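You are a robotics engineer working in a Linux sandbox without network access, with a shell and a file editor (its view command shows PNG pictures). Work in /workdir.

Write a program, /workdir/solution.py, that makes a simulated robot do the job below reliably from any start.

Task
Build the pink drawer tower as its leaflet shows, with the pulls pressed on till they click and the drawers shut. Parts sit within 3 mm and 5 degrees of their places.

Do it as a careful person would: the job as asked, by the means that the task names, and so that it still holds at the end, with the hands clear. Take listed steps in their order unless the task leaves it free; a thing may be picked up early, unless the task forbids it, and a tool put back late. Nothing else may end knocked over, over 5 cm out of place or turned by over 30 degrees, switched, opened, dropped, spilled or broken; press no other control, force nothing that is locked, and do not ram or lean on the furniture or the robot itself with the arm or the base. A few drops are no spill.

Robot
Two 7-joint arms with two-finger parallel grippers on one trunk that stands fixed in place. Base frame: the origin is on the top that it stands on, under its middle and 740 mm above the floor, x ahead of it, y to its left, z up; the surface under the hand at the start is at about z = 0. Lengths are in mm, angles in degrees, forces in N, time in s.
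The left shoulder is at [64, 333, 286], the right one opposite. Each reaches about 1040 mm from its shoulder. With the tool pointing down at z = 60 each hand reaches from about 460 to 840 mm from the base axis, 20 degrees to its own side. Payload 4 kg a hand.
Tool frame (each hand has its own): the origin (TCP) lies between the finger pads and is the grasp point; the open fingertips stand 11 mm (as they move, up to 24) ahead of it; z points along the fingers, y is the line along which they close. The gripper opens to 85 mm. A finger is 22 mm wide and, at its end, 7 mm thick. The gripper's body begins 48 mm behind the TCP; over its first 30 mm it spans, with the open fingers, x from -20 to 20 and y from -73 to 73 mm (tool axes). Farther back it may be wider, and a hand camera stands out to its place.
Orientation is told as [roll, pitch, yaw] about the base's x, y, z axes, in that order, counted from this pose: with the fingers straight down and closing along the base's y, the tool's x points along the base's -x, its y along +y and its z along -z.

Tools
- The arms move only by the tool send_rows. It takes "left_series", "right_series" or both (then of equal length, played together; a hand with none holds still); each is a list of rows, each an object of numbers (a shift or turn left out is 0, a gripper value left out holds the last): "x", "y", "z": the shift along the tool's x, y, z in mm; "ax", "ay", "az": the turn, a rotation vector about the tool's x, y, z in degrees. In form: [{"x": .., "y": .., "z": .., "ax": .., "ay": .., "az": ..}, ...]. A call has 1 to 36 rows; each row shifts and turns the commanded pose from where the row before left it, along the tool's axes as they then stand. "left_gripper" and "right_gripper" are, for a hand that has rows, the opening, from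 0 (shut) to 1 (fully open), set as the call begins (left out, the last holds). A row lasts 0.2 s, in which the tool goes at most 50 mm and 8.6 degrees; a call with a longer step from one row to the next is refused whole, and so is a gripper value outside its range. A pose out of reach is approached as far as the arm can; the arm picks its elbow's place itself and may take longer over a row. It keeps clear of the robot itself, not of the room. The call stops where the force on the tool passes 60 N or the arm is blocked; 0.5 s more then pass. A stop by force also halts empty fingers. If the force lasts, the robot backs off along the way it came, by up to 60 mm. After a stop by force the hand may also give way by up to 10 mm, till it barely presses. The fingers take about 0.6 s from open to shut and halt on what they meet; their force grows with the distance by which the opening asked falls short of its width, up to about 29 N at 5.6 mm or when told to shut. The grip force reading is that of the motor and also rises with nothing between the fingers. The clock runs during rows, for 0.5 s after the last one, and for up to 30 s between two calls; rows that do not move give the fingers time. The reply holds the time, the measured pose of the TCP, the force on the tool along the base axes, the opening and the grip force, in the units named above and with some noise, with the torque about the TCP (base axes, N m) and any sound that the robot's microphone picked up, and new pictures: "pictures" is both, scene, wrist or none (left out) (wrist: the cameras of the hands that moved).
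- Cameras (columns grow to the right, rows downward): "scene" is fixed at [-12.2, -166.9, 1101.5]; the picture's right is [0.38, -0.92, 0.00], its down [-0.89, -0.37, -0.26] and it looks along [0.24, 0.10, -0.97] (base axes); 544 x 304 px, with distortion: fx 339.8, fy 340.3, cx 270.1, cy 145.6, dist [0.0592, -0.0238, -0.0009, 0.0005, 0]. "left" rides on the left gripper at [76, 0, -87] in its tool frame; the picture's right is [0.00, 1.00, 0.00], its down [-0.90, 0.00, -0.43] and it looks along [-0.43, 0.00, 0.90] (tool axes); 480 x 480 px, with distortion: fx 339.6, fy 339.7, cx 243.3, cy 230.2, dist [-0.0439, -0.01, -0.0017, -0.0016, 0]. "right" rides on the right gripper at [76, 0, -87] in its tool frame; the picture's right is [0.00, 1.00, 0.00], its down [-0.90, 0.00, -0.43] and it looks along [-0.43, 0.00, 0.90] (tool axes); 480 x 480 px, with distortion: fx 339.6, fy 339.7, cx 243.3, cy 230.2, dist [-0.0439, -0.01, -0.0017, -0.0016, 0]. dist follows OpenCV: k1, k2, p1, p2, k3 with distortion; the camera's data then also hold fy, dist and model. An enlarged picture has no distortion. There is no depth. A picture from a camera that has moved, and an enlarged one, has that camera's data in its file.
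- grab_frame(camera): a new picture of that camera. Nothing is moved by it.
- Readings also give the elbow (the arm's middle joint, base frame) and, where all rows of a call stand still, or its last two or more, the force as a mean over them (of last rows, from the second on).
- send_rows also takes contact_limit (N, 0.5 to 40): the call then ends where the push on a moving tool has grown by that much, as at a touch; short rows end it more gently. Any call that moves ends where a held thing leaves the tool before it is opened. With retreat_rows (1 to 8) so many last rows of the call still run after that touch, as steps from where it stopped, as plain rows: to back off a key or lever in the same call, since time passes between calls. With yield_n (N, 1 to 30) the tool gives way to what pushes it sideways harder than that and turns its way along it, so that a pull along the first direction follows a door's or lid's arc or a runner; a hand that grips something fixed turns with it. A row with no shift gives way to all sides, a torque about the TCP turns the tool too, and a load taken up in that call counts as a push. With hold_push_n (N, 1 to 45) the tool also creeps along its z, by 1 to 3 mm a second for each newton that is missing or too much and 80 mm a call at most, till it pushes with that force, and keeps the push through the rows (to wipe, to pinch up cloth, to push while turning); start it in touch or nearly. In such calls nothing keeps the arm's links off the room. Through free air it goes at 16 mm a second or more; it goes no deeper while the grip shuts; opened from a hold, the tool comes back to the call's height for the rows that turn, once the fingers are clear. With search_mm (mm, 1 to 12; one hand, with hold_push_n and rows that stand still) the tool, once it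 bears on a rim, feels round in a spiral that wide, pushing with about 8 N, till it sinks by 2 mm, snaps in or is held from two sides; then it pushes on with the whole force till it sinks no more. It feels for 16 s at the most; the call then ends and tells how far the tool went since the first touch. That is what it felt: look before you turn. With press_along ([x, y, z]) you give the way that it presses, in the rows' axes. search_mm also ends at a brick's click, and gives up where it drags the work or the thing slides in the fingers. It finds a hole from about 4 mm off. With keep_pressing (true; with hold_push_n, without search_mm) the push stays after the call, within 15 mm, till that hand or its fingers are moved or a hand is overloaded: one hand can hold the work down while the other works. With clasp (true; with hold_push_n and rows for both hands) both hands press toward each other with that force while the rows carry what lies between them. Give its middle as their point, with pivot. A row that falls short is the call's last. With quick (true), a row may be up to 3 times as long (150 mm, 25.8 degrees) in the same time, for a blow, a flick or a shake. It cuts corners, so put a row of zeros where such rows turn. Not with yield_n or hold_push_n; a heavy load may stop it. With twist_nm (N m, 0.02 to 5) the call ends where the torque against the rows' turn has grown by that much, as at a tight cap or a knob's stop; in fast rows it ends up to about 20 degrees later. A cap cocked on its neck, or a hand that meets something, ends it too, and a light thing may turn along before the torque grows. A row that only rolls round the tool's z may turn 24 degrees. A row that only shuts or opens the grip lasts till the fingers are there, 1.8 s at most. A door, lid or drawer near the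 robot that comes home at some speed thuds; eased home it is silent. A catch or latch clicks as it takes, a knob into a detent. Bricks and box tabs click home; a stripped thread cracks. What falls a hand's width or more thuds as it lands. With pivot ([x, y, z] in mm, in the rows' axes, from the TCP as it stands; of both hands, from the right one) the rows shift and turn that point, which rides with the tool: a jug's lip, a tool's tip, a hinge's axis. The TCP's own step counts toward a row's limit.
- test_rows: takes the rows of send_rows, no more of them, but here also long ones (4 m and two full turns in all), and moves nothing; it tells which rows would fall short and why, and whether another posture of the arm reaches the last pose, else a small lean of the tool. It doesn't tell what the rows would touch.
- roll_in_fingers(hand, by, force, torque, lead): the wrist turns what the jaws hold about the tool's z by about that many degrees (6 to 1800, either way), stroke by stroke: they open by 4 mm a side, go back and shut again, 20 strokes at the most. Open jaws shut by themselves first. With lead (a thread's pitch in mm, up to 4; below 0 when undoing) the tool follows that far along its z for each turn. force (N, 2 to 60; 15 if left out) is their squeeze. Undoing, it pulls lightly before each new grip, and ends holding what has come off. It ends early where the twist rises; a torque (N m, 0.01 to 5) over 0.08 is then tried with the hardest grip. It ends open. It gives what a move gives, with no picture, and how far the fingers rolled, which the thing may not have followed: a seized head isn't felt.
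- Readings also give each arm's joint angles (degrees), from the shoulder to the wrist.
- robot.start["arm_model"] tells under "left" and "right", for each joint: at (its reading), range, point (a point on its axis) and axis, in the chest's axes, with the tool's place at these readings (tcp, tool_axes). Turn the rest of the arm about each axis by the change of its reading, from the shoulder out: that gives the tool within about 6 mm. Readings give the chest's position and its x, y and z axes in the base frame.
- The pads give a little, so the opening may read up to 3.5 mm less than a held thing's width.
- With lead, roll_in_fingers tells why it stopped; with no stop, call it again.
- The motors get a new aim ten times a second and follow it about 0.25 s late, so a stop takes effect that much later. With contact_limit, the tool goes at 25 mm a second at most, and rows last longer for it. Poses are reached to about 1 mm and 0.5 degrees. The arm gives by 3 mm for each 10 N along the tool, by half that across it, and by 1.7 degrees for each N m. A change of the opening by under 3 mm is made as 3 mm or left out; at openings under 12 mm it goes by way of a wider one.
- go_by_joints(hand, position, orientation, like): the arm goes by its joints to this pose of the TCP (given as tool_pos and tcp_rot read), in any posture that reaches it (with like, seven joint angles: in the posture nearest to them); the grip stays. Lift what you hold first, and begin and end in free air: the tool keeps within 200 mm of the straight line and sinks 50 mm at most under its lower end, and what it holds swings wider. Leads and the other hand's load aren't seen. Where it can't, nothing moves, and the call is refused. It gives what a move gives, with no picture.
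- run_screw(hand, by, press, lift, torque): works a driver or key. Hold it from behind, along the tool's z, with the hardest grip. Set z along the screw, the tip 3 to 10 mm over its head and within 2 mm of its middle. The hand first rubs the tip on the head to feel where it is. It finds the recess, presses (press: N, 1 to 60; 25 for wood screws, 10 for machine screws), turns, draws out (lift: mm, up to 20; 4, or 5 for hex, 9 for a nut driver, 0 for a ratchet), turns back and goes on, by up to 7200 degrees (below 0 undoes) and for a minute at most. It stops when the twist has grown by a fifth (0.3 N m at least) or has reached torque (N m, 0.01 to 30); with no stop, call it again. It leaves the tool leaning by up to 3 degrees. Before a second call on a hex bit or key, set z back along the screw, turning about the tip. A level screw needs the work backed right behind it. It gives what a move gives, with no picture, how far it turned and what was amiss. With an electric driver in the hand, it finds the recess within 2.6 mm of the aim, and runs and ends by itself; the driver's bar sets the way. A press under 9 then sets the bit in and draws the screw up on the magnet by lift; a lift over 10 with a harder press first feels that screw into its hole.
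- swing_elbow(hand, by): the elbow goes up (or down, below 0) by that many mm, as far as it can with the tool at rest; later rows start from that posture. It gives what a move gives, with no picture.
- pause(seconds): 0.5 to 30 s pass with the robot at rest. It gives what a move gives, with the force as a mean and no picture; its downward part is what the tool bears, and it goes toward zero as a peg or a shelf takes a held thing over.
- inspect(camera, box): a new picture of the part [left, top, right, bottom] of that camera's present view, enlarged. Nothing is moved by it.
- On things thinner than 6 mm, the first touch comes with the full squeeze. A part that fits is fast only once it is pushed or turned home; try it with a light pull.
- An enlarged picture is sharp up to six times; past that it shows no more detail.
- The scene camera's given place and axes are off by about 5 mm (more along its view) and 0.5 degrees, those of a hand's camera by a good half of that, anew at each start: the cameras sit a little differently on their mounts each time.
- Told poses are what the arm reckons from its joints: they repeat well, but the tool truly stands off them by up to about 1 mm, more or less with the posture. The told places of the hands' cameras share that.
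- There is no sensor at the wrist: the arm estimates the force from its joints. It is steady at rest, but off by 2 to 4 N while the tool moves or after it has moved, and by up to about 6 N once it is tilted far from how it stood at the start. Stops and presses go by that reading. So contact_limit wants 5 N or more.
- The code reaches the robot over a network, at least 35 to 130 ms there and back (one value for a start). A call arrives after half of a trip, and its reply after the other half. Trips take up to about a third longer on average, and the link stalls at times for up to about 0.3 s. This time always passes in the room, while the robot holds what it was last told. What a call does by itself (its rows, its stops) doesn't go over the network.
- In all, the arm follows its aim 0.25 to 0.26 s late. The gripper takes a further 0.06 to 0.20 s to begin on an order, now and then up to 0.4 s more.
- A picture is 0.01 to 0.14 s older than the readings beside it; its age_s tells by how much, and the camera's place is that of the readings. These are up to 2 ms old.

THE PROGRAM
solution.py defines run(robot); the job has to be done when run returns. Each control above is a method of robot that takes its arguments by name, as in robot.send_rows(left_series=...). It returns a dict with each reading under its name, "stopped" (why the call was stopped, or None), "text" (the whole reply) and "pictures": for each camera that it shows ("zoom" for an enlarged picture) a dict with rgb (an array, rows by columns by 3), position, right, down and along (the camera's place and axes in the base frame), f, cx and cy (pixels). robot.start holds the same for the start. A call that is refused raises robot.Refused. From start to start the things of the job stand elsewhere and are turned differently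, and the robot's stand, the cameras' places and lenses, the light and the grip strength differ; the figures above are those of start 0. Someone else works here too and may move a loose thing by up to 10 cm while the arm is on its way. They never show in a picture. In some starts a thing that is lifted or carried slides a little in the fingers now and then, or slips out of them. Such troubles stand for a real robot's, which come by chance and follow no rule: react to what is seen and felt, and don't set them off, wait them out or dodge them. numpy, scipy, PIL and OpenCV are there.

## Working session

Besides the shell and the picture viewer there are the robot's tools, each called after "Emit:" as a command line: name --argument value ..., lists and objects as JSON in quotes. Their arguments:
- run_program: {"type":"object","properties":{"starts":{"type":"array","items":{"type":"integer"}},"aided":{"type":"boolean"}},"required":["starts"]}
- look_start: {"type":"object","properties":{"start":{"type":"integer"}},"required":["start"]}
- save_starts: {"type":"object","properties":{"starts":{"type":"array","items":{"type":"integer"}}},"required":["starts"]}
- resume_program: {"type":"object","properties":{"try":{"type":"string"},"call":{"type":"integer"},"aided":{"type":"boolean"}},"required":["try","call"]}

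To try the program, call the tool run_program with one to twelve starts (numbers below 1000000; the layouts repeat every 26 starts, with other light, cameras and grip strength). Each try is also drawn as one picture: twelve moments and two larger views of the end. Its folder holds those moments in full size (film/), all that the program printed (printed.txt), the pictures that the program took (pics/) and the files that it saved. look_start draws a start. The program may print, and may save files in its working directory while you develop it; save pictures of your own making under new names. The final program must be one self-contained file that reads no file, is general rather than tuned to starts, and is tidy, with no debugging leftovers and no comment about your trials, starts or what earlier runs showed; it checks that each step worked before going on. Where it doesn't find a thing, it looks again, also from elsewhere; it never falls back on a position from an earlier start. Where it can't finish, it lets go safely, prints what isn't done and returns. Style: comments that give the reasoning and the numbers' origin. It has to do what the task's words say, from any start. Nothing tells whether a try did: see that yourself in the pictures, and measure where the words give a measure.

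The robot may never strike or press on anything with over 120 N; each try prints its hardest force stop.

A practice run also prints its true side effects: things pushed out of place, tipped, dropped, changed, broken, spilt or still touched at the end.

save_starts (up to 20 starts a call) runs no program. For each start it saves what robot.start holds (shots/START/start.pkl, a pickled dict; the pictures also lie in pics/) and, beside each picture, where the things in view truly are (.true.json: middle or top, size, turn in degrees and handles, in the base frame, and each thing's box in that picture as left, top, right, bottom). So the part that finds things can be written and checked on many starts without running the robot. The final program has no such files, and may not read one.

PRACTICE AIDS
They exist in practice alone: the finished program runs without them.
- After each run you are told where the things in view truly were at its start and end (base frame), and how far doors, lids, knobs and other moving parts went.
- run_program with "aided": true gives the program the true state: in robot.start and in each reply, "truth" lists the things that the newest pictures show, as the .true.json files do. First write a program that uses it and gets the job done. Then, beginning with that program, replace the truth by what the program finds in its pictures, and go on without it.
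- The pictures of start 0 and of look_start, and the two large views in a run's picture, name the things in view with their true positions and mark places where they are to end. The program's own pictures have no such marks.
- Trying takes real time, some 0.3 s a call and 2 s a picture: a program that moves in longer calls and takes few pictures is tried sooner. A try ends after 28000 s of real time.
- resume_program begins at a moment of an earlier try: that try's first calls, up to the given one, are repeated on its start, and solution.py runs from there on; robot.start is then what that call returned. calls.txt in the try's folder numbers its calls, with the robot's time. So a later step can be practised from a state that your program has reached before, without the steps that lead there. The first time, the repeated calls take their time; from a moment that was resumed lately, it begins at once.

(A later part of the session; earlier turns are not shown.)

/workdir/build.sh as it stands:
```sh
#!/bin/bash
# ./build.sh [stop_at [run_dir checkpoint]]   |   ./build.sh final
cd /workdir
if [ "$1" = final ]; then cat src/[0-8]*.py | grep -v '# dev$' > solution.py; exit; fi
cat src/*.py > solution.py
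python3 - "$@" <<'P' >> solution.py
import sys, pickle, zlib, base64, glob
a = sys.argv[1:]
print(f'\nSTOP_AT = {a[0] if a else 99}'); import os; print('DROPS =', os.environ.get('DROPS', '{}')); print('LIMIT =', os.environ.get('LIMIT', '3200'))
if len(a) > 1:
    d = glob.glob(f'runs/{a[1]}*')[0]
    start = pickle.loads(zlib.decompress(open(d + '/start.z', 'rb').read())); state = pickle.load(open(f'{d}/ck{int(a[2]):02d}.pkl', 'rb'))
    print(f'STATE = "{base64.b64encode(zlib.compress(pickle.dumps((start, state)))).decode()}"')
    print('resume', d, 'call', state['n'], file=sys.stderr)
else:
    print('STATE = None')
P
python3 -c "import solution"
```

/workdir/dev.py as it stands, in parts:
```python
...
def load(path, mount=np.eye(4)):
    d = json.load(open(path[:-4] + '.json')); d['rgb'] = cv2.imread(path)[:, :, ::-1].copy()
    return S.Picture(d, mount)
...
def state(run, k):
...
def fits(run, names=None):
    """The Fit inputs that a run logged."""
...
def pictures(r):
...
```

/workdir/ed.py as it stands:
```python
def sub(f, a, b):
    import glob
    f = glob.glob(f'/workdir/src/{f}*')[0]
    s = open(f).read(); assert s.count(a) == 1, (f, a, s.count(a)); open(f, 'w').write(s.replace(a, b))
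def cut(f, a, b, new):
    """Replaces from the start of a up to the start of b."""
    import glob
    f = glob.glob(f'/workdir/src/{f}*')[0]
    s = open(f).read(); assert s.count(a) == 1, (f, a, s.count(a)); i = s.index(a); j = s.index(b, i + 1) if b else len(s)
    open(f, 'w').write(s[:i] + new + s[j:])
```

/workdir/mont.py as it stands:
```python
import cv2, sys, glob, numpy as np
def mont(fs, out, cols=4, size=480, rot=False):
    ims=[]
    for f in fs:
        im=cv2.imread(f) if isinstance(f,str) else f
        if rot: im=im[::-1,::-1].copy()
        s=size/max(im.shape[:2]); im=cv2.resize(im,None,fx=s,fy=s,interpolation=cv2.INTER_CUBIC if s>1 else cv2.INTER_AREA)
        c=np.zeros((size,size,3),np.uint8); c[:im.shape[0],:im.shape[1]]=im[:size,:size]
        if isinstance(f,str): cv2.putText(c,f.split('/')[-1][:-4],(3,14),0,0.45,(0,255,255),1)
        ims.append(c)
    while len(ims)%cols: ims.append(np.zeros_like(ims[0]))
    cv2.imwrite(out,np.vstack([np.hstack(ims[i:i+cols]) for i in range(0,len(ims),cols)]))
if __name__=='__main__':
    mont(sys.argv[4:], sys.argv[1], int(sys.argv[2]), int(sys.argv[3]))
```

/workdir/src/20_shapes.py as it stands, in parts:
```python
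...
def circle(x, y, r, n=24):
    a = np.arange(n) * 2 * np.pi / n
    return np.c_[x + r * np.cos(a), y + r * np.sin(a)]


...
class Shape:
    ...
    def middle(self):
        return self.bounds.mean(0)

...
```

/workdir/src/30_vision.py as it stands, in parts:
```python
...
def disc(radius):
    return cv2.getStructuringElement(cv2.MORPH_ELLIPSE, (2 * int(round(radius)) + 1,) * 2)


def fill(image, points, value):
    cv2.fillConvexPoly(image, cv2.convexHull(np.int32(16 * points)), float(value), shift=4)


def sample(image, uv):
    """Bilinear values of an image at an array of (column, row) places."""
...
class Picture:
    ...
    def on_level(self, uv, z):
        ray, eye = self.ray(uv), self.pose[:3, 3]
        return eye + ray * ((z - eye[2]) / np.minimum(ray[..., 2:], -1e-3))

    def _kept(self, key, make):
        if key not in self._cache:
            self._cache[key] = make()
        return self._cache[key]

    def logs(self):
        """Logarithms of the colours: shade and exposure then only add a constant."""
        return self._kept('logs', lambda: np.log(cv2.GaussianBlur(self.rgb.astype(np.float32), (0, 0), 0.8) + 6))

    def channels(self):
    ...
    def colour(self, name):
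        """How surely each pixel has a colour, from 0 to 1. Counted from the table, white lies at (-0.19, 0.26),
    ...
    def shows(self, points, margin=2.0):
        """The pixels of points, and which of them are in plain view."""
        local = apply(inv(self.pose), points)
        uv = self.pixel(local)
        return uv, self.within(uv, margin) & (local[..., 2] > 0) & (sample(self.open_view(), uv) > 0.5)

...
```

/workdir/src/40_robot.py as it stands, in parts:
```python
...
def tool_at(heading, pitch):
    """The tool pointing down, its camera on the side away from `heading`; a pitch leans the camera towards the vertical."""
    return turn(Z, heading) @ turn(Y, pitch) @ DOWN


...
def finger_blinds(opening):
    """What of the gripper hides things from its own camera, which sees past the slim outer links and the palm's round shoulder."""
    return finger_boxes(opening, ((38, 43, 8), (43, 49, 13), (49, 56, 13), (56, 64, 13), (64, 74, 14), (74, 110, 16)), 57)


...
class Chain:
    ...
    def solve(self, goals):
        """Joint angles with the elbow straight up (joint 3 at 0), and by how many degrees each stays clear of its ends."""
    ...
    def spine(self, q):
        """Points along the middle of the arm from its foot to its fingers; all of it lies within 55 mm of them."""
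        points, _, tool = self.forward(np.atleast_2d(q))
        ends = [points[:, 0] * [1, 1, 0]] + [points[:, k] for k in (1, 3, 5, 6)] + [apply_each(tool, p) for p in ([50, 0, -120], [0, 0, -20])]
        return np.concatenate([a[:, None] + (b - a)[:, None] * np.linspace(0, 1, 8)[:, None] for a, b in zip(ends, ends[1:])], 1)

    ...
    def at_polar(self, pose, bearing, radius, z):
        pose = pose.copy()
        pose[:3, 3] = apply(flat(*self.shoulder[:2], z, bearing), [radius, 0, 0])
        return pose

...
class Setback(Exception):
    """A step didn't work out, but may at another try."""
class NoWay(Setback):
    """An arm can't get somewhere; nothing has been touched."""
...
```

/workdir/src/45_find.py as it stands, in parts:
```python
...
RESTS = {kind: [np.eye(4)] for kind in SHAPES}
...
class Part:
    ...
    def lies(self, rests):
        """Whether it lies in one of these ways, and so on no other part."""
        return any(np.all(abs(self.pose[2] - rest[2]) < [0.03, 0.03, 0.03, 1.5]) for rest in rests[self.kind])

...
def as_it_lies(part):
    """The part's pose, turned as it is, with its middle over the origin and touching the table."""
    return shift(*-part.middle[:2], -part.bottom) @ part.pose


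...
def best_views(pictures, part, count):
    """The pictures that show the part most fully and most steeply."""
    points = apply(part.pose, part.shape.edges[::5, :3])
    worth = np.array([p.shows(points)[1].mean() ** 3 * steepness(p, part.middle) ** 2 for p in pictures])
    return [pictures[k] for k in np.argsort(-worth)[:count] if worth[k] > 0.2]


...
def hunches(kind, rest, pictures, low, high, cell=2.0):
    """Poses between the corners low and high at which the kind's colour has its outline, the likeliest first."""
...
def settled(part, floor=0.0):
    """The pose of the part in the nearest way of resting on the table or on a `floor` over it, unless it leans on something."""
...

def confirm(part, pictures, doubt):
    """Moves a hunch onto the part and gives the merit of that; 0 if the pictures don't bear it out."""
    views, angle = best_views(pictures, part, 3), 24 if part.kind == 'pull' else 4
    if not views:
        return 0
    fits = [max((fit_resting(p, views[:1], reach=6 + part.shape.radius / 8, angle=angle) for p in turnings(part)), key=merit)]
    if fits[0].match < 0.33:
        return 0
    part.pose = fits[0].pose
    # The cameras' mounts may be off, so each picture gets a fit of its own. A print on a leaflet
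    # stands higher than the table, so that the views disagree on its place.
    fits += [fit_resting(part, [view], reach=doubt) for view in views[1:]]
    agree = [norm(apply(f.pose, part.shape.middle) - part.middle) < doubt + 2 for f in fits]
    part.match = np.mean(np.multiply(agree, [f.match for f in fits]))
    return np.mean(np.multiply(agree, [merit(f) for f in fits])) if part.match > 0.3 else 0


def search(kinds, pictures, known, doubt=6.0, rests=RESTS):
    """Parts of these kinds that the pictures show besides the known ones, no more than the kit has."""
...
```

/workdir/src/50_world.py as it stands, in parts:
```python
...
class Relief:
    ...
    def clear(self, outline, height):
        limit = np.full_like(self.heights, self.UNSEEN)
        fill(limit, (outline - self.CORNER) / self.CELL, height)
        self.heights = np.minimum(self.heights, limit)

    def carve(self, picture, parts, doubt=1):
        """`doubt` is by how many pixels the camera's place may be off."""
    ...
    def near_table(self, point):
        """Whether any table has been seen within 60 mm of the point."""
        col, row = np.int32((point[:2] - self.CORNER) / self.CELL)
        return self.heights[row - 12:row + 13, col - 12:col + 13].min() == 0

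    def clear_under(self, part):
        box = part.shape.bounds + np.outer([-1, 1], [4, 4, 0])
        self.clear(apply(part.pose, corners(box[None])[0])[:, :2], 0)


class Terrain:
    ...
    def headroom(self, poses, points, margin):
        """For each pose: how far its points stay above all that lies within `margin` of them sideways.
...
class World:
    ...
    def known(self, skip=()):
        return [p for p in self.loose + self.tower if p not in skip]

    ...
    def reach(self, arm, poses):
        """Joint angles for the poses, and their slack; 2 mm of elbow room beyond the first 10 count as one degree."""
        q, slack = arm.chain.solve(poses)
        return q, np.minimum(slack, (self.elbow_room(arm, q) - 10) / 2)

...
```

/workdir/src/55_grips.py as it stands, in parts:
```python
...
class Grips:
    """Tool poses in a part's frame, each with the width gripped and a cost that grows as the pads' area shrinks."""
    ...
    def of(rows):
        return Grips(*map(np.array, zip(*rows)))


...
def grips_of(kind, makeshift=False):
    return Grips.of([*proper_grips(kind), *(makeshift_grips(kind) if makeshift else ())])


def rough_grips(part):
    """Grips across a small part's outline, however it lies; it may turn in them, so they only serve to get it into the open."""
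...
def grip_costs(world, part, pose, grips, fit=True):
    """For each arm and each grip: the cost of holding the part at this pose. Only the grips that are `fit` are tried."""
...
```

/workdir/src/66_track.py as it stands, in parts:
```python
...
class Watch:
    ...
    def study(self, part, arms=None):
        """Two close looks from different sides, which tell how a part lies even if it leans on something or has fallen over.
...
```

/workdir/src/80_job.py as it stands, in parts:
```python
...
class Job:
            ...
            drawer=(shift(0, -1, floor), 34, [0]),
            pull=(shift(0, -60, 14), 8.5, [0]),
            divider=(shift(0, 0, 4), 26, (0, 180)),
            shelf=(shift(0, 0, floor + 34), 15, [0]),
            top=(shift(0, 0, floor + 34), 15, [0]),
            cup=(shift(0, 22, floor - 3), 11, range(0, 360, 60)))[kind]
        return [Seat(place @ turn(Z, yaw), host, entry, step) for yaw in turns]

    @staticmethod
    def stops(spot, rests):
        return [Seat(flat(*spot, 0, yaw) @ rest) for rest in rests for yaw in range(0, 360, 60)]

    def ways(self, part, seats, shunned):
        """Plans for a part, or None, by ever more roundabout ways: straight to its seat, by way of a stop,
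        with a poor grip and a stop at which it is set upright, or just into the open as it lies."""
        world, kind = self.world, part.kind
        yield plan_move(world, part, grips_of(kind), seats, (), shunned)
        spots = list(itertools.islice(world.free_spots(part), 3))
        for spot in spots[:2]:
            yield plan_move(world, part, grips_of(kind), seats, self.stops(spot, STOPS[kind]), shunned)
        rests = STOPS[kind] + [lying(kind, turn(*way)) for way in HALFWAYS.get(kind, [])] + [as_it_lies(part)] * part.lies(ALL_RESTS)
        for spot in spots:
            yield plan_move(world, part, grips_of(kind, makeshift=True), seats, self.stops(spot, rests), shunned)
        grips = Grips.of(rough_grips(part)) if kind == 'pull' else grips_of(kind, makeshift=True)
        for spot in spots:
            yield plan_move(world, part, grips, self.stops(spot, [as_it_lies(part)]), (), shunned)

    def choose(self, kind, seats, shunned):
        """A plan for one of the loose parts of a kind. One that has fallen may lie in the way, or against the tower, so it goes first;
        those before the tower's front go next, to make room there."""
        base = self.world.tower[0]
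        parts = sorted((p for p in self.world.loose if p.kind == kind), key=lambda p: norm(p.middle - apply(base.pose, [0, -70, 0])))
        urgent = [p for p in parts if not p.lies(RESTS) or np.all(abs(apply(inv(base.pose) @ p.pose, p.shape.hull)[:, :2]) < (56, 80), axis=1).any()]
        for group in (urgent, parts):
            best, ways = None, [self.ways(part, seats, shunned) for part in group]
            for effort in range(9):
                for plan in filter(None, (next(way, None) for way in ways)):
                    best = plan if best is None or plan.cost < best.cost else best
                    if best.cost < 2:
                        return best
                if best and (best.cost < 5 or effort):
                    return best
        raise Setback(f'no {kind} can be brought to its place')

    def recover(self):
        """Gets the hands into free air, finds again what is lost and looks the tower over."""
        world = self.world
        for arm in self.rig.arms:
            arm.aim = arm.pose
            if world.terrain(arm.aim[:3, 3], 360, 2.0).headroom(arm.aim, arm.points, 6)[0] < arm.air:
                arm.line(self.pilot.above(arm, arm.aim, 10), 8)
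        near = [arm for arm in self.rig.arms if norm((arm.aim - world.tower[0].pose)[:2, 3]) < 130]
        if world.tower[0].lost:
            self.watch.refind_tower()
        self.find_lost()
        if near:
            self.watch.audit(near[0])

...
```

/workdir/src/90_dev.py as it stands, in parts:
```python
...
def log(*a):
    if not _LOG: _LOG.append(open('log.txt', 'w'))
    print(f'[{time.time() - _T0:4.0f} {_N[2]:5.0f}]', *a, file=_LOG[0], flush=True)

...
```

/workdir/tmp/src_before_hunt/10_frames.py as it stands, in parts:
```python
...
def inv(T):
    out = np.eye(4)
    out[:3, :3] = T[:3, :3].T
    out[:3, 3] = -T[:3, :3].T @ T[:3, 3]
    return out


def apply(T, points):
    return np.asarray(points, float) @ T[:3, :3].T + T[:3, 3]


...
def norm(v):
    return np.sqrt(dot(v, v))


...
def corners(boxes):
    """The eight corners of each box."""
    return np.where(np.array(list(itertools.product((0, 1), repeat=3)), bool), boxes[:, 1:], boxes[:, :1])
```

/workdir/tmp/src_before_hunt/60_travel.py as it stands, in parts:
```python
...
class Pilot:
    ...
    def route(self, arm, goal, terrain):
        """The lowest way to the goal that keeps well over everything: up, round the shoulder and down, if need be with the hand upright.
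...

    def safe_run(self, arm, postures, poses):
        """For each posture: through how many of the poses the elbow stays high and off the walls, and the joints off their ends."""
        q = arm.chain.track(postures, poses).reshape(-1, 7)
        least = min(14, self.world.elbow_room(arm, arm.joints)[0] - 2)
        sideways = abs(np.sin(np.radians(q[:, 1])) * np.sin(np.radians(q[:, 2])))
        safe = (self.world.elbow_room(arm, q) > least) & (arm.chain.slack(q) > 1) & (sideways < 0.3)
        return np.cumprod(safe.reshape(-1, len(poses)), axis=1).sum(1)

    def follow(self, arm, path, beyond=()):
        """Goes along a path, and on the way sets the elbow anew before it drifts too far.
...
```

```bash
cd /workdir && python3 - <<'E'
from ed import *
sub('45', '''def confirm(part, pictures, doubt):
    """Moves a hunch onto the part and gives the merit of that; 0 if the pictures don't bear it out."""
    views, angle = best_views(pictures, part, 3), 24 if part.kind == 'pull' else 4
    if not views:
        return 0
''', '''def wood_around(part, picture):
    """How much of what surrounds the part in a picture is wood. The leaflets' prints of parts are surrounded by paper."""
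    (x0, y0, _), (x1, y1, _) = (f(apply(as_it_lies(part), part.shape.hull), axis=0) for f in (np.min, np.max))
    ring = np.c_[circle(*part.middle[:2], max(x1 - x0, y1 - y0) / 2 + 12, 48), np.zeros(48)]
    uv, shown = picture.shows(ring)
    return sample(picture.colour('board'), uv[shown]).mean() if shown.any() else 0.0


def confirm(part, pictures, doubt):
    """Moves a hunch onto the part and gives the merit of that; 0 if the pictures don't bear it out."""
    views, angle = best_views(pictures, part, 3), 24 if part.kind == 'pull' else 4
    if not views:
        return 0
''')
E
./build.sh; ls runs/028_start147/pics | head -70 | tr '\n' ' '; cat > t32.py <<'E'
import sys, time, resource
from dev import *
run = sys.argv[1]
job = state(run, 1); w = job.world
d = glob.glob(f'runs/{run}*')[0]
first = fits(run)[0].pics[0][0]
pics = []
for f in sorted(glob.glob(d + '/pics/*.png')):
    if f >= first: break
    side = 'right' in f
    if 'scene' in f or 'zoom' in f or 'inspect' in f: continue
    arm = job.rig.arms[side]; p = load(f, arm.mount); p.blinds = [(p.told @ S.inv(arm.told_camera), S.finger_blinds(85)), (np.eye(4), job.rig.trunk)]; pics.append(p)
print(len(pics), 'pictures')
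spots = np.array([p.on_level(p.size * [0.5, 0.35], 0)[:2] for p in pics])
low, high = np.maximum(spots.min(0) - 220, [-40, -1000]), spots.max(0) + 220
for kind in sys.argv[2:] or S.KIT:
    for rest in S.RESTS[kind]:
        for pose in S.hunches(kind, rest, pics, low, high):
            part = S.Part(kind, pose); m = S.confirm(part, pics, 6.0)
            views = S.best_views(pics, part, 3)
            print(kind, np.round(part.middle), 'merit', round(m), 'match', round(float(getattr(part, 'match', 0)), 2), 'wood', [round(float(S.wood_around(part, v)), 2) for v in views], w.relief.near_table(part.middle))
print(resource.getrusage(0).ru_maxrss / 1e3)
E
python3 t32.py 028_start147
```

```text
000_left.json 000_left.png 000_right.json 000_right.png 000_scene.json 000_scene.png 010_scene.json 010_scene.png 011_left.json 011_left.png 012_right.json 012_right.png 014_right.json 014_right.png 017_right.json 017_right.png 019_right.json 019_right.png 021_right.json 021_right.png 024_right.json 024_right.png 027_right.json 027_right.png 029_right.json 029_right.png 034_right.json 034_right.png 040_right.json 040_right.png 045_right.json 045_right.png 048_right.json 048_right.png 050_right.json 050_right.png 053_right.json 053_right.png 057_zoom.json 057_zoom.png 063_zoom.json 063_zoom.png 066_zoom.json 066_zoom.png 068_zoom.json 068_zoom.png 072_zoom.json 072_zoom.png 075_zoom.json 075_zoom.png 079_zoom.json 079_zoom.png 081_zoom.json 081_zoom.png 084_right.json 084_right.png 086_right.json 086_right.png 089_right.json 089_right.png 091_right.json 091_right.png 093_right.json 093_right.png 096_right.json 096_right.png 099_left.json 099_left.png 101_left.json 101_left.png 29 pictures
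base [384. -88.   9.] merit 113 match 0.56 wood [0.52, 0.48, 0.64] True
base [205. -30.   9.] merit 156 match 0.68 wood [1.0, 0.95, 0.99] True
base [392. 133.   9.] merit 175 match 0.74 wood [0.73, 0.74, 0.63] True
base [462. 294.   9.] merit 186 match 0.74 wood [0.93, 1.0, 1.0] True
base [229. 202.   9.] merit 87 match 0.5 wood [0.72, 0.68, 0.61] True
wall [230. 200.  32.] merit 96 match 0.62 wood [0.66, 0.66, 0.61] True
wall [233. 281.  32.] merit 113 match 0.65 wood [0.73, 0.85, 0.88] True
wall [233. 239.  32.] merit 113 match 0.67 wood [0.66, 0.71, 0.67] True
wall [229. 159.  32.] merit 91 match 0.65 wood [0.63, 0.59, 0.65] True
wall [230. 119.  32.] merit 91 match 0.61 wood [0.54, 0.62, 0.64] True
wall [228.  79.  32.] merit 100 match 0.64 wood [0.6, 0.5, 0.63] True
wall [706.  70.  32.] merit 0 match 0.0 wood [0.0] True
wall [526.  80.  32.] merit 0 match 0.0 wood [0.25, 0.35, 0.35] True
wall [498. 312.  32.] merit 0 match 0.23 wood [0.63, 0.66, 0.66] True
wall [423. 279.  32.] merit 30 match 0.38 wood [0.55, 0.75, 0.67] True
drawer [ 232. -294.   15.] merit 141 match 0.59 wood [0.85, 0.8, 0.89] True
drawer [ 154. -184.   15.] merit 152 match 0.64 wood [0.84, 0.96, 0.89] True
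drawer [ 375. -212.   15.] merit 153 match 0.61 wood [0.64, 0.78, 0.76] True
drawer [ -2. 480.  15.] merit 0 match 0.0 wood [0.21] True
drawer [821. 480.  15.] merit 0 match 0.0 wood [] False
drawer [812.  58.  15.] merit 0 match 0.0 wood [0.0] False
drawer [ 762. -962.   15.] merit 0 match 0.0 wood [0.03] False
pull [ 533. -339.    7.] merit 30 match 0.6 wood [1.0, 1.0, 1.0] True
pull [ 305. -430.    7.] merit 28 match 0.63 wood [0.71, 0.83, 0.69] True
pull [ 303. -370.    7.] merit 30 match 0.65 wood [1.0, 0.96, 1.0] True
pull [836. -96.   7.] merit 1 match 0.3 wood [0.0, 0.0] True
pull [ 399. -474.    7.] merit 16 match 0.44 wood [0.42, 0.54, 0.5] True
pull [ 308. -432.   10.] merit 17 match 0.49 wood [0.69, 0.82, 0.66] True
pull [ 533. -337.   10.] merit 18 match 0.5 wood [1.0, 1.0, 1.0] True
pull [ 307. -370.   10.] merit 18 match 0.49 wood [1.0, 0.9, 1.0] True
pull [838. -95.  10.] merit 0 match 0.27 wood [0.0, 0.0] True
pull [ 399. -468.   10.] merit 11 match 0.4 wood [0.39, 0.54, 0.57] True
pull [522. -48.  10.] merit 15 match 0.47 wood [0.0, 0.03, 0.02] True
pull [553. -55.  10.] merit 0 match 0.16 wood [0.0, 0.0, 0.0] True
divider [ 407. -325.   17.] merit 50 match 0.71 wood [1.0, 1.0, 1.0] True
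divider [ 451. -325.   17.] merit 38 match 0.64 wood [0.98, 1.0, 0.98] True
divider [ 363. -325.   17.] merit 49 match 0.7 wood [0.99, 1.0, 0.91] True
divider [ 242. -924.   16.] merit 0 match 0.0 wood [0.69, 0.69] True
shelf [462. 295.   9.] merit 265 match 0.71 wood [0.93, 1.0, 1.0] True
shelf [392. 133.   9.] merit 254 match 0.71 wood [0.73, 0.74, 0.63] True
shelf [391. -91.   8.] merit 71 match 0.38 wood [0.55, 0.44, 0.58] True
shelf [205. -30.   8.] merit 139 match 0.5 wood [0.99, 0.95, 0.99] True
shelf [229. 202.   8.] merit 0 match 0.25 wood [0.72, 0.68, 0.62] True
shelf [228. 238.   8.] merit 51 match 0.34 wood [0.77, 0.72, 0.65] True
top [385. -88.   8.] merit 273 match 0.69 wood [0.53, 0.48, 0.64] True
top [203. -29.   8.] merit 81 match 0.38 wood [1.0, 0.94, 0.99] True
top [461. 295.   8.] merit 139 match 0.47 wood [0.92, 1.0, 1.0] True
top [392. 132.   8.] merit 119 match 0.44 wood [0.73, 0.75, 0.61] True
top [236. 245.   8.] merit 0 match 0.21 wood [0.65, 0.72, 0.71] True
cup [ 398. -464.   23.] merit 34 match 0.48 wood [0.51, 0.74, 0.61] True
cup [814. -94.  24.] merit 0 match 0.0 wood [0.0, 0.0] True
cup [ 310. -374.   24.] merit 0 match 0.0 wood [1.0, 0.93, 1.0] True
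cup [ 312. -434.   24.] merit 0 match 0.0 wood [0.72, 0.76, 0.69] True
cup [ 532. -342.   24.] merit 0 match 0.0 wood [1.0, 1.0, 1.0] True
719.32
```

```bash
cd /workdir && python3 - <<'E'
from ed import *
sub('45', '''    views, angle = best_views(pictures, part, 3), 24 if part.kind == 'pull' else 4
    if not views:
        return 0
''', '''    views, angle = best_views(pictures, part, 3), 24 if part.kind == 'pull' else 4
    if not views or np.mean([wood_around(part, view) for view in views]) < 0.25:
        return 0
''')
sub('45', '''    (x0, y0, _), (x1, y1, _) = (f(apply(as_it_lies(part), part.shape.hull), axis=0) for f in (np.min, np.max))
    ring = np.c_[circle(*part.middle[:2], max(x1 - x0, y1 - y0) / 2 + 12, 48), np.zeros(48)]
    uv, shown = picture.shows(ring)
''', '''    uv, shown = picture.shows(np.c_[circle(*part.middle[:2], part.shape.radius + 10, 48), np.zeros(48)])
''')
sub('30', '''        return self._kept('logs', lambda: np.log(cv2.GaussianBlur(self.rgb.astype(np.float32), (0, 0), 0.8) + 6))
''', '''        return np.log(cv2.GaussianBlur(self.rgb.astype(np.float32), (0, 0), 0.8) + 6)
''')
E
./build.sh; grep -n "logs()" src/*.py | cut -c1-150; grep "  part " runs/028_start136/log.txt | grep -E "pull|cup"; ./lg 028_start136 16 16 | grep -vE "^\S* *\S* *(fit|merits|lookout)" | head -30 | cut -c1-220
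```

```text
src/30_vision.py:94:        return self._kept('channels', lambda: self.logs() @ mix.T)
src/30_vision.py:99:            r, g, b = np.moveaxis(self.logs(), -1, 0)
[1058   248]   part pull [ 582.2 -345.4    8.1] -30.5 30.4 0.66
[1058   248]   part pull [ 146.4 -334.1    8.1] 3.5 30.4 0.7
[1058   248]   part pull [ 313.9 -301.8    8.1] 2.4 30.4 0.62
[1058   248]   part cup [ 168.3 -402.2   -0. ] 84.0 0.0 0.47
[2331 1811] === checkpoint 16 at call 696
[2339 1811] PLAN pull [ 149. -339. 7.] left width 26.0 cost 12.38 leans 25 25 STOP at [444. 66. 8. 27. 17. 64.]
[2344 1811] SETBACK the other arm has nowhere to go
[2353 1830] tower moved [-0.12 -0.13 0.28 0.03 0.02 0.02]
[2354 1830] CHECK wall [ 0.08 0.44 -0.14 0.06 -0.16 0.01]
[2358 1835] tower moved [ 0.07 -0.78 -0.61 0.01 0.05 0.12]
[2359 1835] CHECK wall [ 0.02 -0.11 0.44 -0.24 -0.11 -0.02]
[2368 1835] PLAN pull [ 149. -339. 7.] left width 30.0 cost 12.97 leans 20 20 STOP at [444. 66. 8. 27. 17. 64.]
[2370 1835] SETBACK the other arm has nowhere to go
[2376 1850] tower moved [ 0.24 0.13 -0.19 0. 0.01 0. ]
[2376 1850] CHECK wall [-3. -3. 0. -0. 0. -0.]
[2382 1858] tower moved [-0.12 1.42 1.43 -0.06 -0.13 -0.2 ]
[2383 1858] CHECK wall [-0.1 0.5 -0.55 -0.1 0.08 -0.09]
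[2389 1864] tower moved [ 0.24 0.06 -0.67 0.04 0.17 0.02]
[2390 1864] CHECK wall [ 0.14 -0.61 -0.17 -0.25 -0.13 0.04]
[2395 1864] PLAN pull [ 149. -339. 7.] left width 26.0 cost 13.88 leans 25 25 STOP at [444. 66. 8. 27. 17. 64.]
[2419 1905] SETBACK the other arm has nowhere to go
[2428 1905] tower moved [ 0.46 -0.79 -0.62 -0. 0.02 -0.15]
[2429 1905] CHECK wall [-0.14 -0.53 0.16 -0.43 0.3 0.06]
[2436 1905] tower moved [-0.04 -0.47 -0.09 0. 0.01 0.01]
[2436 1905] CHECK wall [-1.37 0.37 0.45 -0.08 3.04 -0.01]
[2439 1905] SETBACK there is no room to lay the pull down
[2447 1905] tower moved [-0.03 -0.29 -0.01 0. -0. -0.05]
[2447 1905] CHECK wall [-0.13 0.09 0.14 -0.51 0.31 0.13]
[2456 1905] tower moved [-0.02 -0.09 -0.02 0. -0. -0.03]
[2456 1905] CHECK wall [-1.3 0.86 0.4 -0.14 2.87 0.12]
[2458 1905] SETBACK there is no room to lay the pull down
[2465 1905] tower moved [ 0.02 0.06 -0.01 -0.01 0. 0.08]
[2465 1905] CHECK wall [-0.13 0.06 0.13 -0.55 0.3 0.1 ]
[2471 1905] tower moved [-0.01 0.01 -0.01 0. 0. -0.05]
```

View /workdir/runs/028_start136/film.png

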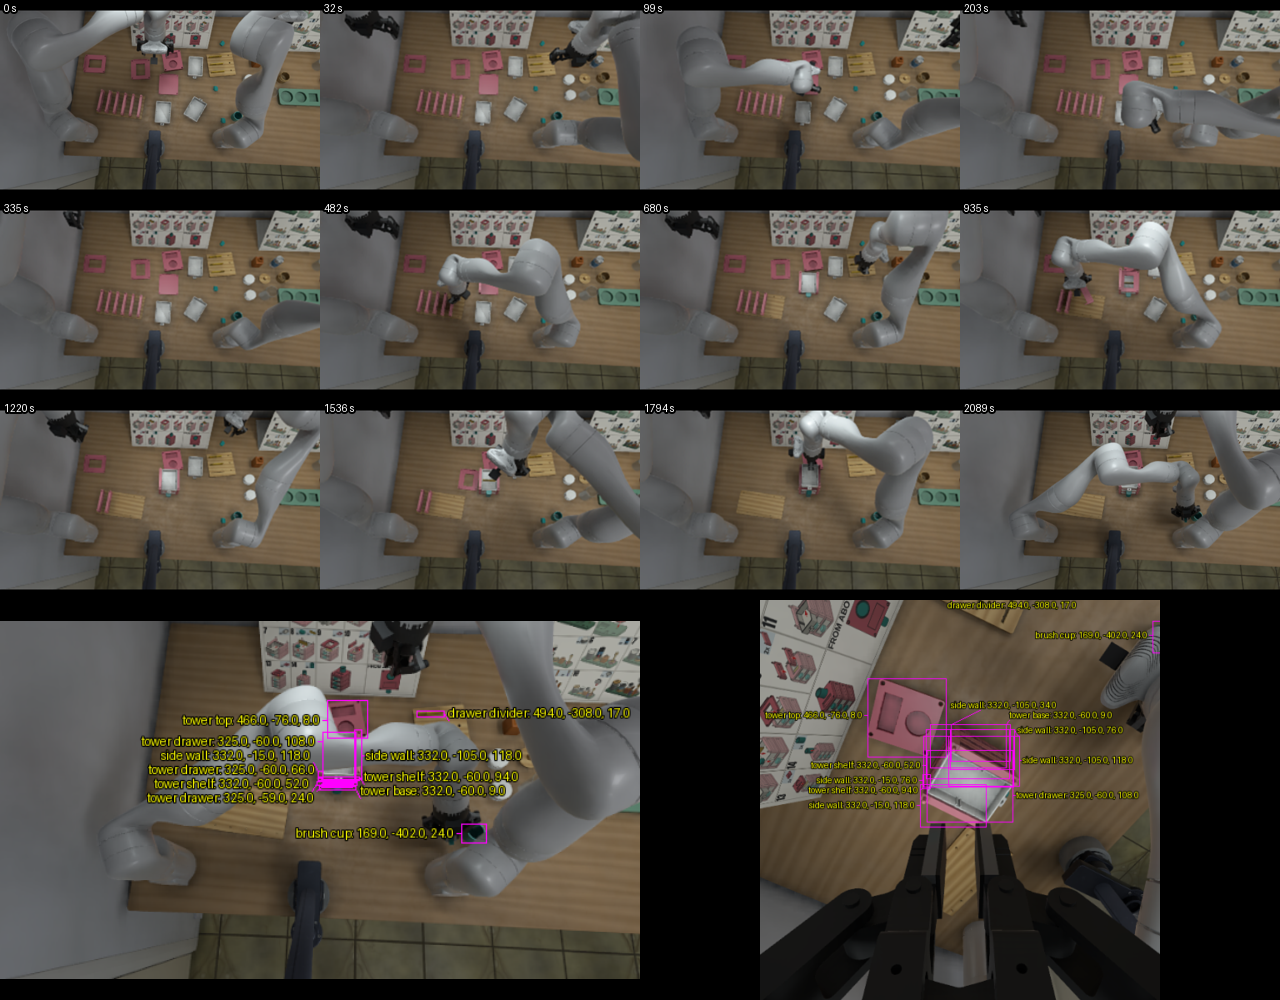

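```bash
cd /workdir && cat t28.py; ls runs/028_start152/f1[2-9]* | tr '\n' ' '; python3 mont.py tmp/m.png 4 360 $(ls runs/028_start152/f*.jpg | tail -7) runs/028_start152/terrain.png
```

```text
from dev import *
import time, sys
S.log = lambda *a: None
run = sys.argv[1]; kind = sys.argv[2]; ck = dict(wall=13, drawer=15, divider=17, cup=19, pull=16)[kind]
job = state(run, ck); w = job.world
parts = [p for p in w.loose if p.kind == kind]; part = parts[0]
for p in parts[1:]: w.parts.remove(p)
spot = next(w.free_spots(part)); print(len(S.grips_of(kind).poses), len(S.grips_of(kind, True).poses))
for rest in S.ALL_RESTS[kind][len(S.RESTS[kind]):]:
    part.pose = S.flat(*spot, 0, 25) @ rest; print(kind, np.round(rest[2, :3], 1))
    for hop in range(3):
        t = time.time()
        try: plan = job.choose(kind, job.seats(ck - 1), [])
        except S.Setback as e: print(e); break
        print(f"    {plan.arm.name[0]} w{plan.width:.0f} c{plan.cost:.1f} {S.lean_of(part.pose @ plan.grip):.0f}>{S.lean_of(plan.seat.goal @ plan.grip):.0f}" + ('' if plan.seat.host else f' stop{np.round(plan.seat.goal[2, :3], 1)}'), round(time.time() - t), flush=True)
        if plan.seat.host: break
        part.pose = plan.seat.goalls: cannot access 'runs/028_start152/f1[2-9]*': No such file or directory
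```

View /workdir/tmp/m.png

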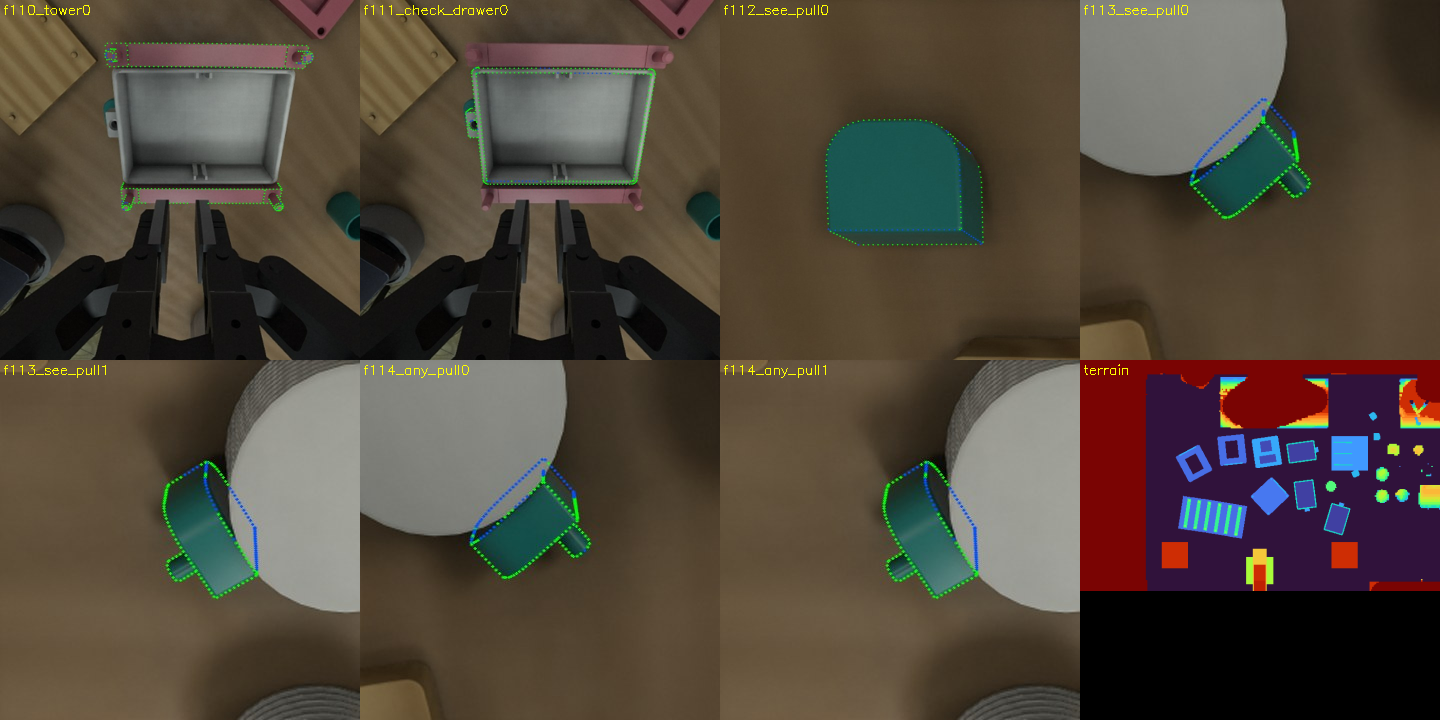

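```bash
cd /workdir && cat > t33.py <<'E'
import sys, time
from dev import *
S.log = lambda *a: None
run = '028_start152'
job = state(run, 16); w = job.world
r = fits(run, 'any_pull')[-1]
part = [p for p in w.loose if p.kind == 'pull'][0]; part.pose = r.pose; part.pose = S.settled(part)
print(part.middle, part.pose)
c = np.int32((part.middle[:2] - w.relief.CORNER) / 5)
print(w.relief.heights[c[1] - 14:c[1] + 6, c[0] - 14:c[0] + 8].astype(int))
for p in pictures(r): w.relief.carve(p, w.known())
print(w.relief.heights[c[1] - 14:c[1] + 6, c[0] - 14:c[0] + 8].astype(int))
h0 = w.relief.heights
for er in (0, 1, 2):
    w.relief.heights = cv2.erode(h0, S.disc(er))
    for g in (S.grips_of('pull'), S.Grips.of(S.rough_grips(part))):
        cost = S.grip_costs(w, part, part.pose, g); print(er, np.isfinite(cost).sum(1), (cost + g.costs).min(1))
E
python3 t33.py
```

```text
[ 355.54 -448.7    13.  ] [[  -0.     -0.85    0.53  351.03]
 [   0.     -0.53   -0.85 -450.37]
 [   1.      0.      0.     13.  ]
 [   0.      0.      0.      1.  ]]
[[ 0  0  0  0  0  0  0  0  0  0  0  0  0  0  0  0  0  0  0  0  0  0]
 [ 0  0  0  0  0  0  0  0  0  0  0  0  0  0  0  0  0  0  0  0  0  0]
 [ 0  0  0  0  0  0  0  0  0  0  0  0  0  0  0  0  0  0  0  0  0  0]
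 [42 42  0  0  0  0  0  0  0  0  0  0  0  0  0  0 42 42 42  0  0  0]
 [42 42 56 56  0  0  0  0  0  0  0  0  0  0 42 42 42 42 56 56 42  0]
 [56 72 72 56 56  0  0  0  0  0  0  0  0 42 42 42 56 56 56 56 56 42]
 [72 72 56 72 72  0  0  0  0  0  0  0 42 42 56 56 56 56 72 72 72 56]
 [72 72 90 72 72  0  0  0  0  0  0  0 42 42 56 56 56 72 72 72 72 56]
 [72 90 90 72 72 56  0  0  0  0  0  0 42 42 56 56 72 72 72 72 72 42]
 [72 72 72 72 56  0  0  0  0  0  0  0 42 42 56 56 72 72 72 72 56 42]
 [72 72 72 56 56  0  0  0  0  0  0  0  0 42 56 56 56 72 72 56 56 42]
 [56 56 56 56 20  0  0  0  0  0  0  0  0 42 42 56 56 56 56 56 42 11]
 [56 42 42  0  0  0  0  0  0  0  0  0  0  0 42 42 42 42 42 42 20  0]
 [42  0  0  0  0  0  0  0  0  0  0  0  0  0  0  0  0  0  0  0  0  0]
 [ 0  0  0  0  0  0  0  0  0  0  0  0  0  0  0  0  0  0  0  0  0  0]
 [ 0  0  0  0  0  0  0  0  0  0  0  0  0  0  0  0  0  0  0  0  0  0]
 [ 0  0  0  0  0  0  0  0  0  0  0  0  0  0  0  0  0  0  0  0  0  0]
 [ 0  0  0  0  0  0  0  0  0  0  0  0  0  0  0  0  0  0  0  0  0  0]
 [ 0  0  0  0  0  0  0  0  0  0  0  0  0  0  0  0  0  0  0  0  0  0]
 [ 0  0  0  0  0  0  0  0  0  0  0  0  0  0  0  0  0  0  0  0  0  0]]
[[ 0  0  0  0  0  0  0  0  0  0  0  0  0  0  0  0  0  0  0  0  0  0]
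 [ 0  0  0  0  0  0  0  0  0  0  0  0  0  0  0  0  0  0  0  0  0  0]
 [ 0  0  0  0  0  0  0  0  0  0  0  0  0  0  0  0  0  0  0  0  0  0]
 [42 42  0  0  0  0  0  0  0  0  0  0  0  0  0  0 42 42 42  0  0  0]
 [42 42 56 56  0  0  0  0  0  0  0  0  0  0 42 42 42 42 56 56 42  0]
 [56 72 72 56 56  0  0  0  0  0  0  0  0 42 42 42 56 56 56 56 56 42]
 [72 72 56 72 72  0  0  0  0  0  0  0 42 42 56 56 56 56 72 72 72 56]
 [72 72 90 72 72  0  0  0  0  0  0  0 42 42 56 56 56 72 72 72 72 56]
 [72 90 90 72 72 56  0  0  0  0  0  0 42 42 56 56 72 72 72 72 72 42]
 [72 72 72 72 56  0  0  0  0  0  0  0 42 42 56 56 72 72 72 72 56 42]
 [72 72 72 56 56  0  0  0  0  0  0  0  0 42 56 56 56 72 72 56 56 42]
 [56 56 56 56 20  0  0  0  0  0  0  0  0 42 42 56 56 56 56 56 42 11]
 [56 42 42  0  0  0  0  0  0  0  0  0  0  0 42 42 42 42 42 42 20  0]
 [42  0  0  0  0  0  0  0  0  0  0  0  0  0  0  0  0  0  0  0  0  0]
 [ 0  0  0  0  0  0  0  0  0  0  0  0  0  0  0  0  0  0  0  0  0  0]
 [ 0  0  0  0  0  0  0  0  0  0  0  0  0  0  0  0  0  0  0  0  0  0]
 [ 0  0  0  0  0  0  0  0  0  0  0  0  0  0  0  0  0  0  0  0  0  0]
 [ 0  0  0  0  0  0  0  0  0  0  0  0  0  0  0  0  0  0  0  0  0  0]
 [ 0  0  0  0  0  0  0  0  0  0  0  0  0  0  0  0  0  0  0  0  0  0]
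 [ 0  0  0  0  0  0  0  0  0  0  0  0  0  0  0  0  0  0  0  0  0  0]]
0 [0 0] [inf inf]
0 [0 0] [inf inf]
1 [36  0] [3.89  inf]
1 [ 4 12] [6.69 6.23]
2 [731 333] [1.17 0.44]
2 [ 19 170] [6.24 4.86]
```

```bash
cd /workdir && python3 - <<'E'
from ed import *
sub('50', '''    def clear_under(self, part):
        box = part.shape.bounds + np.outer([-1, 1], [4, 4, 0])
        self.clear(apply(part.pose, corners(box[None])[0])[:, :2], 0)
''', '''    def clear_under(self, part, margin=4.0, height=0.0):
        box = part.shape.bounds + np.outer([-1, 1], [margin] * 3)
        self.clear(apply(part.pose, corners(box[None])[0])[:, :2], height)

    @contextlib.contextmanager
    def shaved(self, parts, cells):
        """The map errs on the safe side. For a while, so many cells are taken off all that it shows near these parts."""
        heights, near = self.heights, np.zeros(self.heights.shape, np.uint8)
        for part in parts if cells else ():
            fill(near, (circle(*part.middle[:2], part.shape.radius + 80) - self.CORNER) / self.CELL, 1)
            self.clear_under(part, 3 * cells, max(part.bottom, 0))
        self.heights = np.where(near, np.minimum(self.heights, cv2.erode(heights, disc(cells))), heights)
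        try:
            yield
        finally:
            self.heights = heights
''')
cut('80', '    def choose(self, kind, seats, shunned):', '    def recover(self):', '''    def best_plan(self, parts, seats, shunned):
        """The cheapest plan for any of the parts, or None. Roundabout ways take long to plan, so a fair plan ends the search."""
        best, ways = None, [self.ways(part, seats, shunned) for part in parts]
        for effort in range(9):
            for plan in filter(None, (next(way, None) for way in ways)):
                best = plan if best is None or plan.cost < best.cost else best
                if best.cost < 2:
                    return best
            if best and (best.cost < 5 or effort):
                return best
        return None

    def choose(self, kind, seats, shunned):
        """A plan for one of the loose parts of a kind. One that has fallen may lie in the way, or against the tower, so it goes first;
        those before the tower's front go next, to make room there."""
        world, base = self.world, self.world.tower[0]
        parts = sorted((p for p in world.loose if p.kind == kind), key=lambda p: norm(p.middle - apply(base.pose, [0, -70, 0])))
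        urgent = [p for p in parts if not p.lies(RESTS) or np.all(abs(apply(inv(base.pose) @ p.pose, p.shape.hull)[:, :2]) < (56, 80), axis=1).any()]
        for cells, group in itertools.product(range(4), (urgent, [p for p in parts if p not in urgent])):
            with world.relief.shaved(group, cells):
                plan = self.best_plan(group, seats, shunned)
            if plan:
                return plan
        for part in parts:  # it may have been seen wrongly
            part.lost = not self.watch.study(part)
        raise Setback(f'no {kind} can be brought to its place')

''')
cut('60', '    @staticmethod\n    def gap(', '    def safe_run(', '''    @staticmethod
    def gap(spines, others):
        """The air between two arms. Their feet can't give way, and are left to the map of heights."""
        return spatial.cKDTree(others[:, 8:].reshape(-1, 3)).query(spines[:, 8:].reshape(-1, 3))[0].min() - 110

    def make_way(self, arm, poses):
        """Parks the other arm high, near its own shoulder and as far as may be from these poses of `arm`."""
        other = self.rig.other(arm)
        spines, here = arm.chain.spine(arm.chain.solve(poses)[0]), arm.chain.spine(arm.joints)
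        air, least = (self.gap(s, other.chain.spine(other.joints)) for s in (spines, here))
        if other in self.parked and air > 50:
            return
        terrain, side = self.world.terrain(), np.sign(other.chain.shoulder[1])
        spots = np.array([other.chain.at_polar(tool_at(side * bearing + 180 + roll, 0), side * bearing, radius, z)
                          for bearing in range(-50, 110, 10) for radius, z in ((290, 420), (380, 420), (380, 560)) for roll in (-90, 0, 90)])
        q, room = self.world.reach(other, spots)
        gaps = np.array([self.gap(spines, spine[None]) for spine in other.chain.spine(q)])
        fit = (room > 10) & (terrain.headroom(spots, other.points, 24) > 30) & (gaps > (air + 5 if other in self.parked else min(air, 20) - 5))
        for k in [k for k in np.argsort(0.1 * abs(q - other.joints).max(1) - np.minimum(gaps, 220)) if fit[k]][:12]:
            path = self.route(other, spots[k], terrain)
            if path and self.gap(other.chain.spine(other.chain.solve(path)[0]), here) > min(least - 10, 0):
                self.follow(other, path)
                self.parked.add(other)
                air = gaps[k]
                break
        if air < -15:  # the links are slimmer than reckoned, and the arms keep clear of each other by themselves
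            raise NoWay('the other arm has nowhere to go')

''')
E
./build.sh; ./lg 028_start132 3 3 | cut -c1-200 | head -60
```

```text
[1218 488] === checkpoint 3 at call 155
[1221 488] PLAN drawer [ 290. -199. 15.] right width 2.8 cost 0.2 leans 0 0 
[1223 488] lookout [-40. -35. 70.] 0.47
[1230 498] fit f017 see_drawer match 0.72 seen 662 doubt [0.08 0.07 0.18 0.16 0.18 0.1 ]
[1230 498] merits [302, -64, 274, -75] moved [ 0.2 -0.8 1.2 0. 0.1 0. ]
[1242 520] lookout [-81. -2. 99.] 0.61
[1250 526] fit f018 hand_drawer match 0.53 seen 282 doubt [0.45 0.26 1.08 0.65 0.36 0.33]
[1250 526] slid [-0.49 0.48 1.25 -0.16 -0.29 -0.23]
[1255 526] fit f019 tower match 0.70 seen 738 doubt [0.06 0.12 0.21 0.19 0.16 0.08]
[1255 526] tower moved [-0.43 -0.12 0.26 -0.08 0.3 0.07]
[1263 545] . send_ r 15 {'contact_limit': 8.0} [309.2, -101.9, 81.6] [-0.2, 0.8, -149.3] lag [-0.7 0.2 38.6] F [0.4, -0.4, 2.7] w 2.9 q [43, 25, 1, 126, -1, 28, -11] {'stopped in row 3 (right hand)': 
[1263 545] lowered [-0.63 -0.57 32.97 -0.14 0.14 -0.33]
[1267 545] fit f020 hand_drawer match 0.53 seen 279 doubt [0.49 0.25 1.19 0.71 0.37 0.34]
[1267 545] slid [-0.54 0.22 -0.19 -0.05 -0.08 -0.06]
[1270 549] SETBACK the drawer does not go in
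[1271 551] lookout [-30. -18. 25.] 0.9
[1276 552] fit f021 tower match 0.73 seen 438 doubt [0.1 0.16 0.5 0.21 0.24 0.14]
[1276 552] tower moved [ 0.35 0.25 0.15 0.03 -0.23 -0. ]
[1276 552] fit f022 check_wall match 0.73 seen 270 doubt [0.75 0.75 1.01 1.26 1.25 0.16]
[1276 552] CHECK wall [-0.09 -0.75 0.31 -0.46 0.16 -0.02]
[1277 552] lookout [-90. -54. 25.] 1.01
[1283 558] fit f023 tower match 0.66 seen 290 doubt [0.13 0.26 0.69 0.23 0.21 0.2 ]
[1283 558] tower moved [-0.61 -0.98 -0.41 -0.07 -0.02 -0.02]
[1283 558] fit f024 check_wall match 0.66 seen 292 doubt [0.2 0.81 1.16 1.33 0.39 0.21]
[1283 558] CHECK wall [ 0.18 -0.1 0.61 -0.37 -0.2 0.09]
[1285 558] lookout [-81. -2. 99.] 0.61
[1292 566] fit f025 hand_drawer match 0.52 seen 280 doubt [0.46 0.25 1.07 0.64 0.36 0.33]
[1292 566] slid [-0.27 0.4 -0.7 0.08 0.23 -0.03]
[1294 566] fit f026 tower match 0.70 seen 689 doubt [0.07 0.11 0.23 0.18 0.16 0.08]
[1294 566] tower moved [0.3 0.9 0.47 0.06 0.17 0.07]
[1302 582] . send_ r 15 {'contact_limit': 8.0} [309.8, -101.4, 81.6] [-0.1, 0.5, -148.9] lag [ 0.4 0.4 39.7] F [0.7, 1.0, -0.2] w 2.9 q [41, 26, -2, 125, 2, 29, -13] {'stopped in row 4 (right hand)': 
[1302 582] lowered [-0.66 -0.42 33.44 -0.14 0.15 0.05]
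[1304 582] fit f027 hand_drawer match 0.54 seen 281 doubt [0.49 0.25 1.16 0.7 0.37 0.35]
[1304 582] slid [-0.38 -0.31 0.17 -0.21 0.14 -0.06]
[1310 592] . send_ r 15 {'contact_limit': 8.0} [308.7, -102.5, 81.3] [-0.1, 0.7, -148.9] lag [-0.1 -0.2 38.8] F [0.8, 0.3, -0.4] w 2.9 q [41, 26, -2, 126, 2, 28, -13] {'stopped in row 4 (right hand)':
[1310 592] lowered [-0.68 -0.05 33.14 -0.14 0.35 0.05]
[1316 592] fit f028 hand_drawer match 0.55 seen 278 doubt [0.49 0.25 1.16 0.69 0.35 0.34]
[1316 592] slid [-0.08 -0.11 -0.07 -0.06 0.84 -0.03]
[1323 605] . send_ r 15 {'contact_limit': 8.0} [311.5, -100.9, 81.0] [0.0, 0.6, -148.9] lag [ 1.2 0.2 38.6] F [0.2, 0.2, 0.6] w 2.9 q [41, 26, -2, 125, 2, 29, -13] {'stopped in row 4 (right hand)': "t
[1323 605] lowered [-1.04 0.11 32.74 -0.04 0.25 0.05]
[1326 605] fit f029 hand_drawer match 0.54 seen 280 doubt [0.49 0.25 1.15 0.69 0.36 0.34]
[1326 605] slid [-0.1 -0.26 0.11 -0.05 0.71 -0. ]
[1333 616] . send_ r 15 {'contact_limit': 8.0} [310.7, -102.9, 81.0] [0.0, 0.4, -148.9] lag [-0.6 0.1 38.7] F [-0.1, -0.1, 0.5] w 2.9 q [40, 26, -2, 125, 2, 29, -13] {'stopped in row 4 (right hand)': 
[1333 616] lowered [-0.58 -0. 32.75 -0.04 0.05 0.05]
[1335 616] fit f030 hand_drawer match 0.52 seen 278 doubt [0.5 0.25 1.17 0.7 0.37 0.35]
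[1335 616] slid [-0.22 -0.18 0.17 -0.03 0.81 -0.06]
[1341 624] . send_ r 15 {'contact_limit': 8.0} [309.3, -100.6, 81.0] [-0.1, 0.3, -149.0] lag [-0.1 -0.1 38.5] F [0.4, -0.4, 0.0] w 2.9 q [41, 26, -2, 125, 2, 29, -13] {'stopped in row 4 (right hand)':
[1341 624] lowered [-0.6 0.04 32.84 -0.15 -0.05 -0.05]
[1344 624] fit f031 hand_drawer match 0.52 seen 278 doubt [0.5 0.25 1.17 0.7 0.37 0.34]
[1344 624] slid [-0.16 -0.08 0.11 -0.04 0.87 -0.05]
[1346 628] SETBACK the drawer does not go in
[1348 630] lookout [-30. -18. 25.] 0.89
[1352 632] fit f032 tower match 0.72 seen 444 doubt [0.1 0.16 0.49 0.21 0.24 0.13]
[1352 632] tower moved [ 0.25 0.02 0.06 0.01 -0.15 -0.03]
[1353 632] fit f033 check_wall match 0.73 seen 271 doubt [0.74 0.73 0.99 1.26 1.23 0.16]
[1353 632] CHECK wall [-0.03 -0.77 0.35 -0.43 0.06 -0.02]
[1354 632] lookout [-90. -54. 25.] 1.0
[1358 638] fit f034 tower match 0.66 seen 285 doubt [0.13 0.26 0.69 0.23 0.21 0.19]
[1358 638] tower moved [-0.53 -0.75 -0.37 -0.07 -0.01 -0.13]
[1359 638] fit f035 check_wall match 0.68 seen 286 doubt [0.2 0.8 1.16 1.33 0.38 0.2 ]
```

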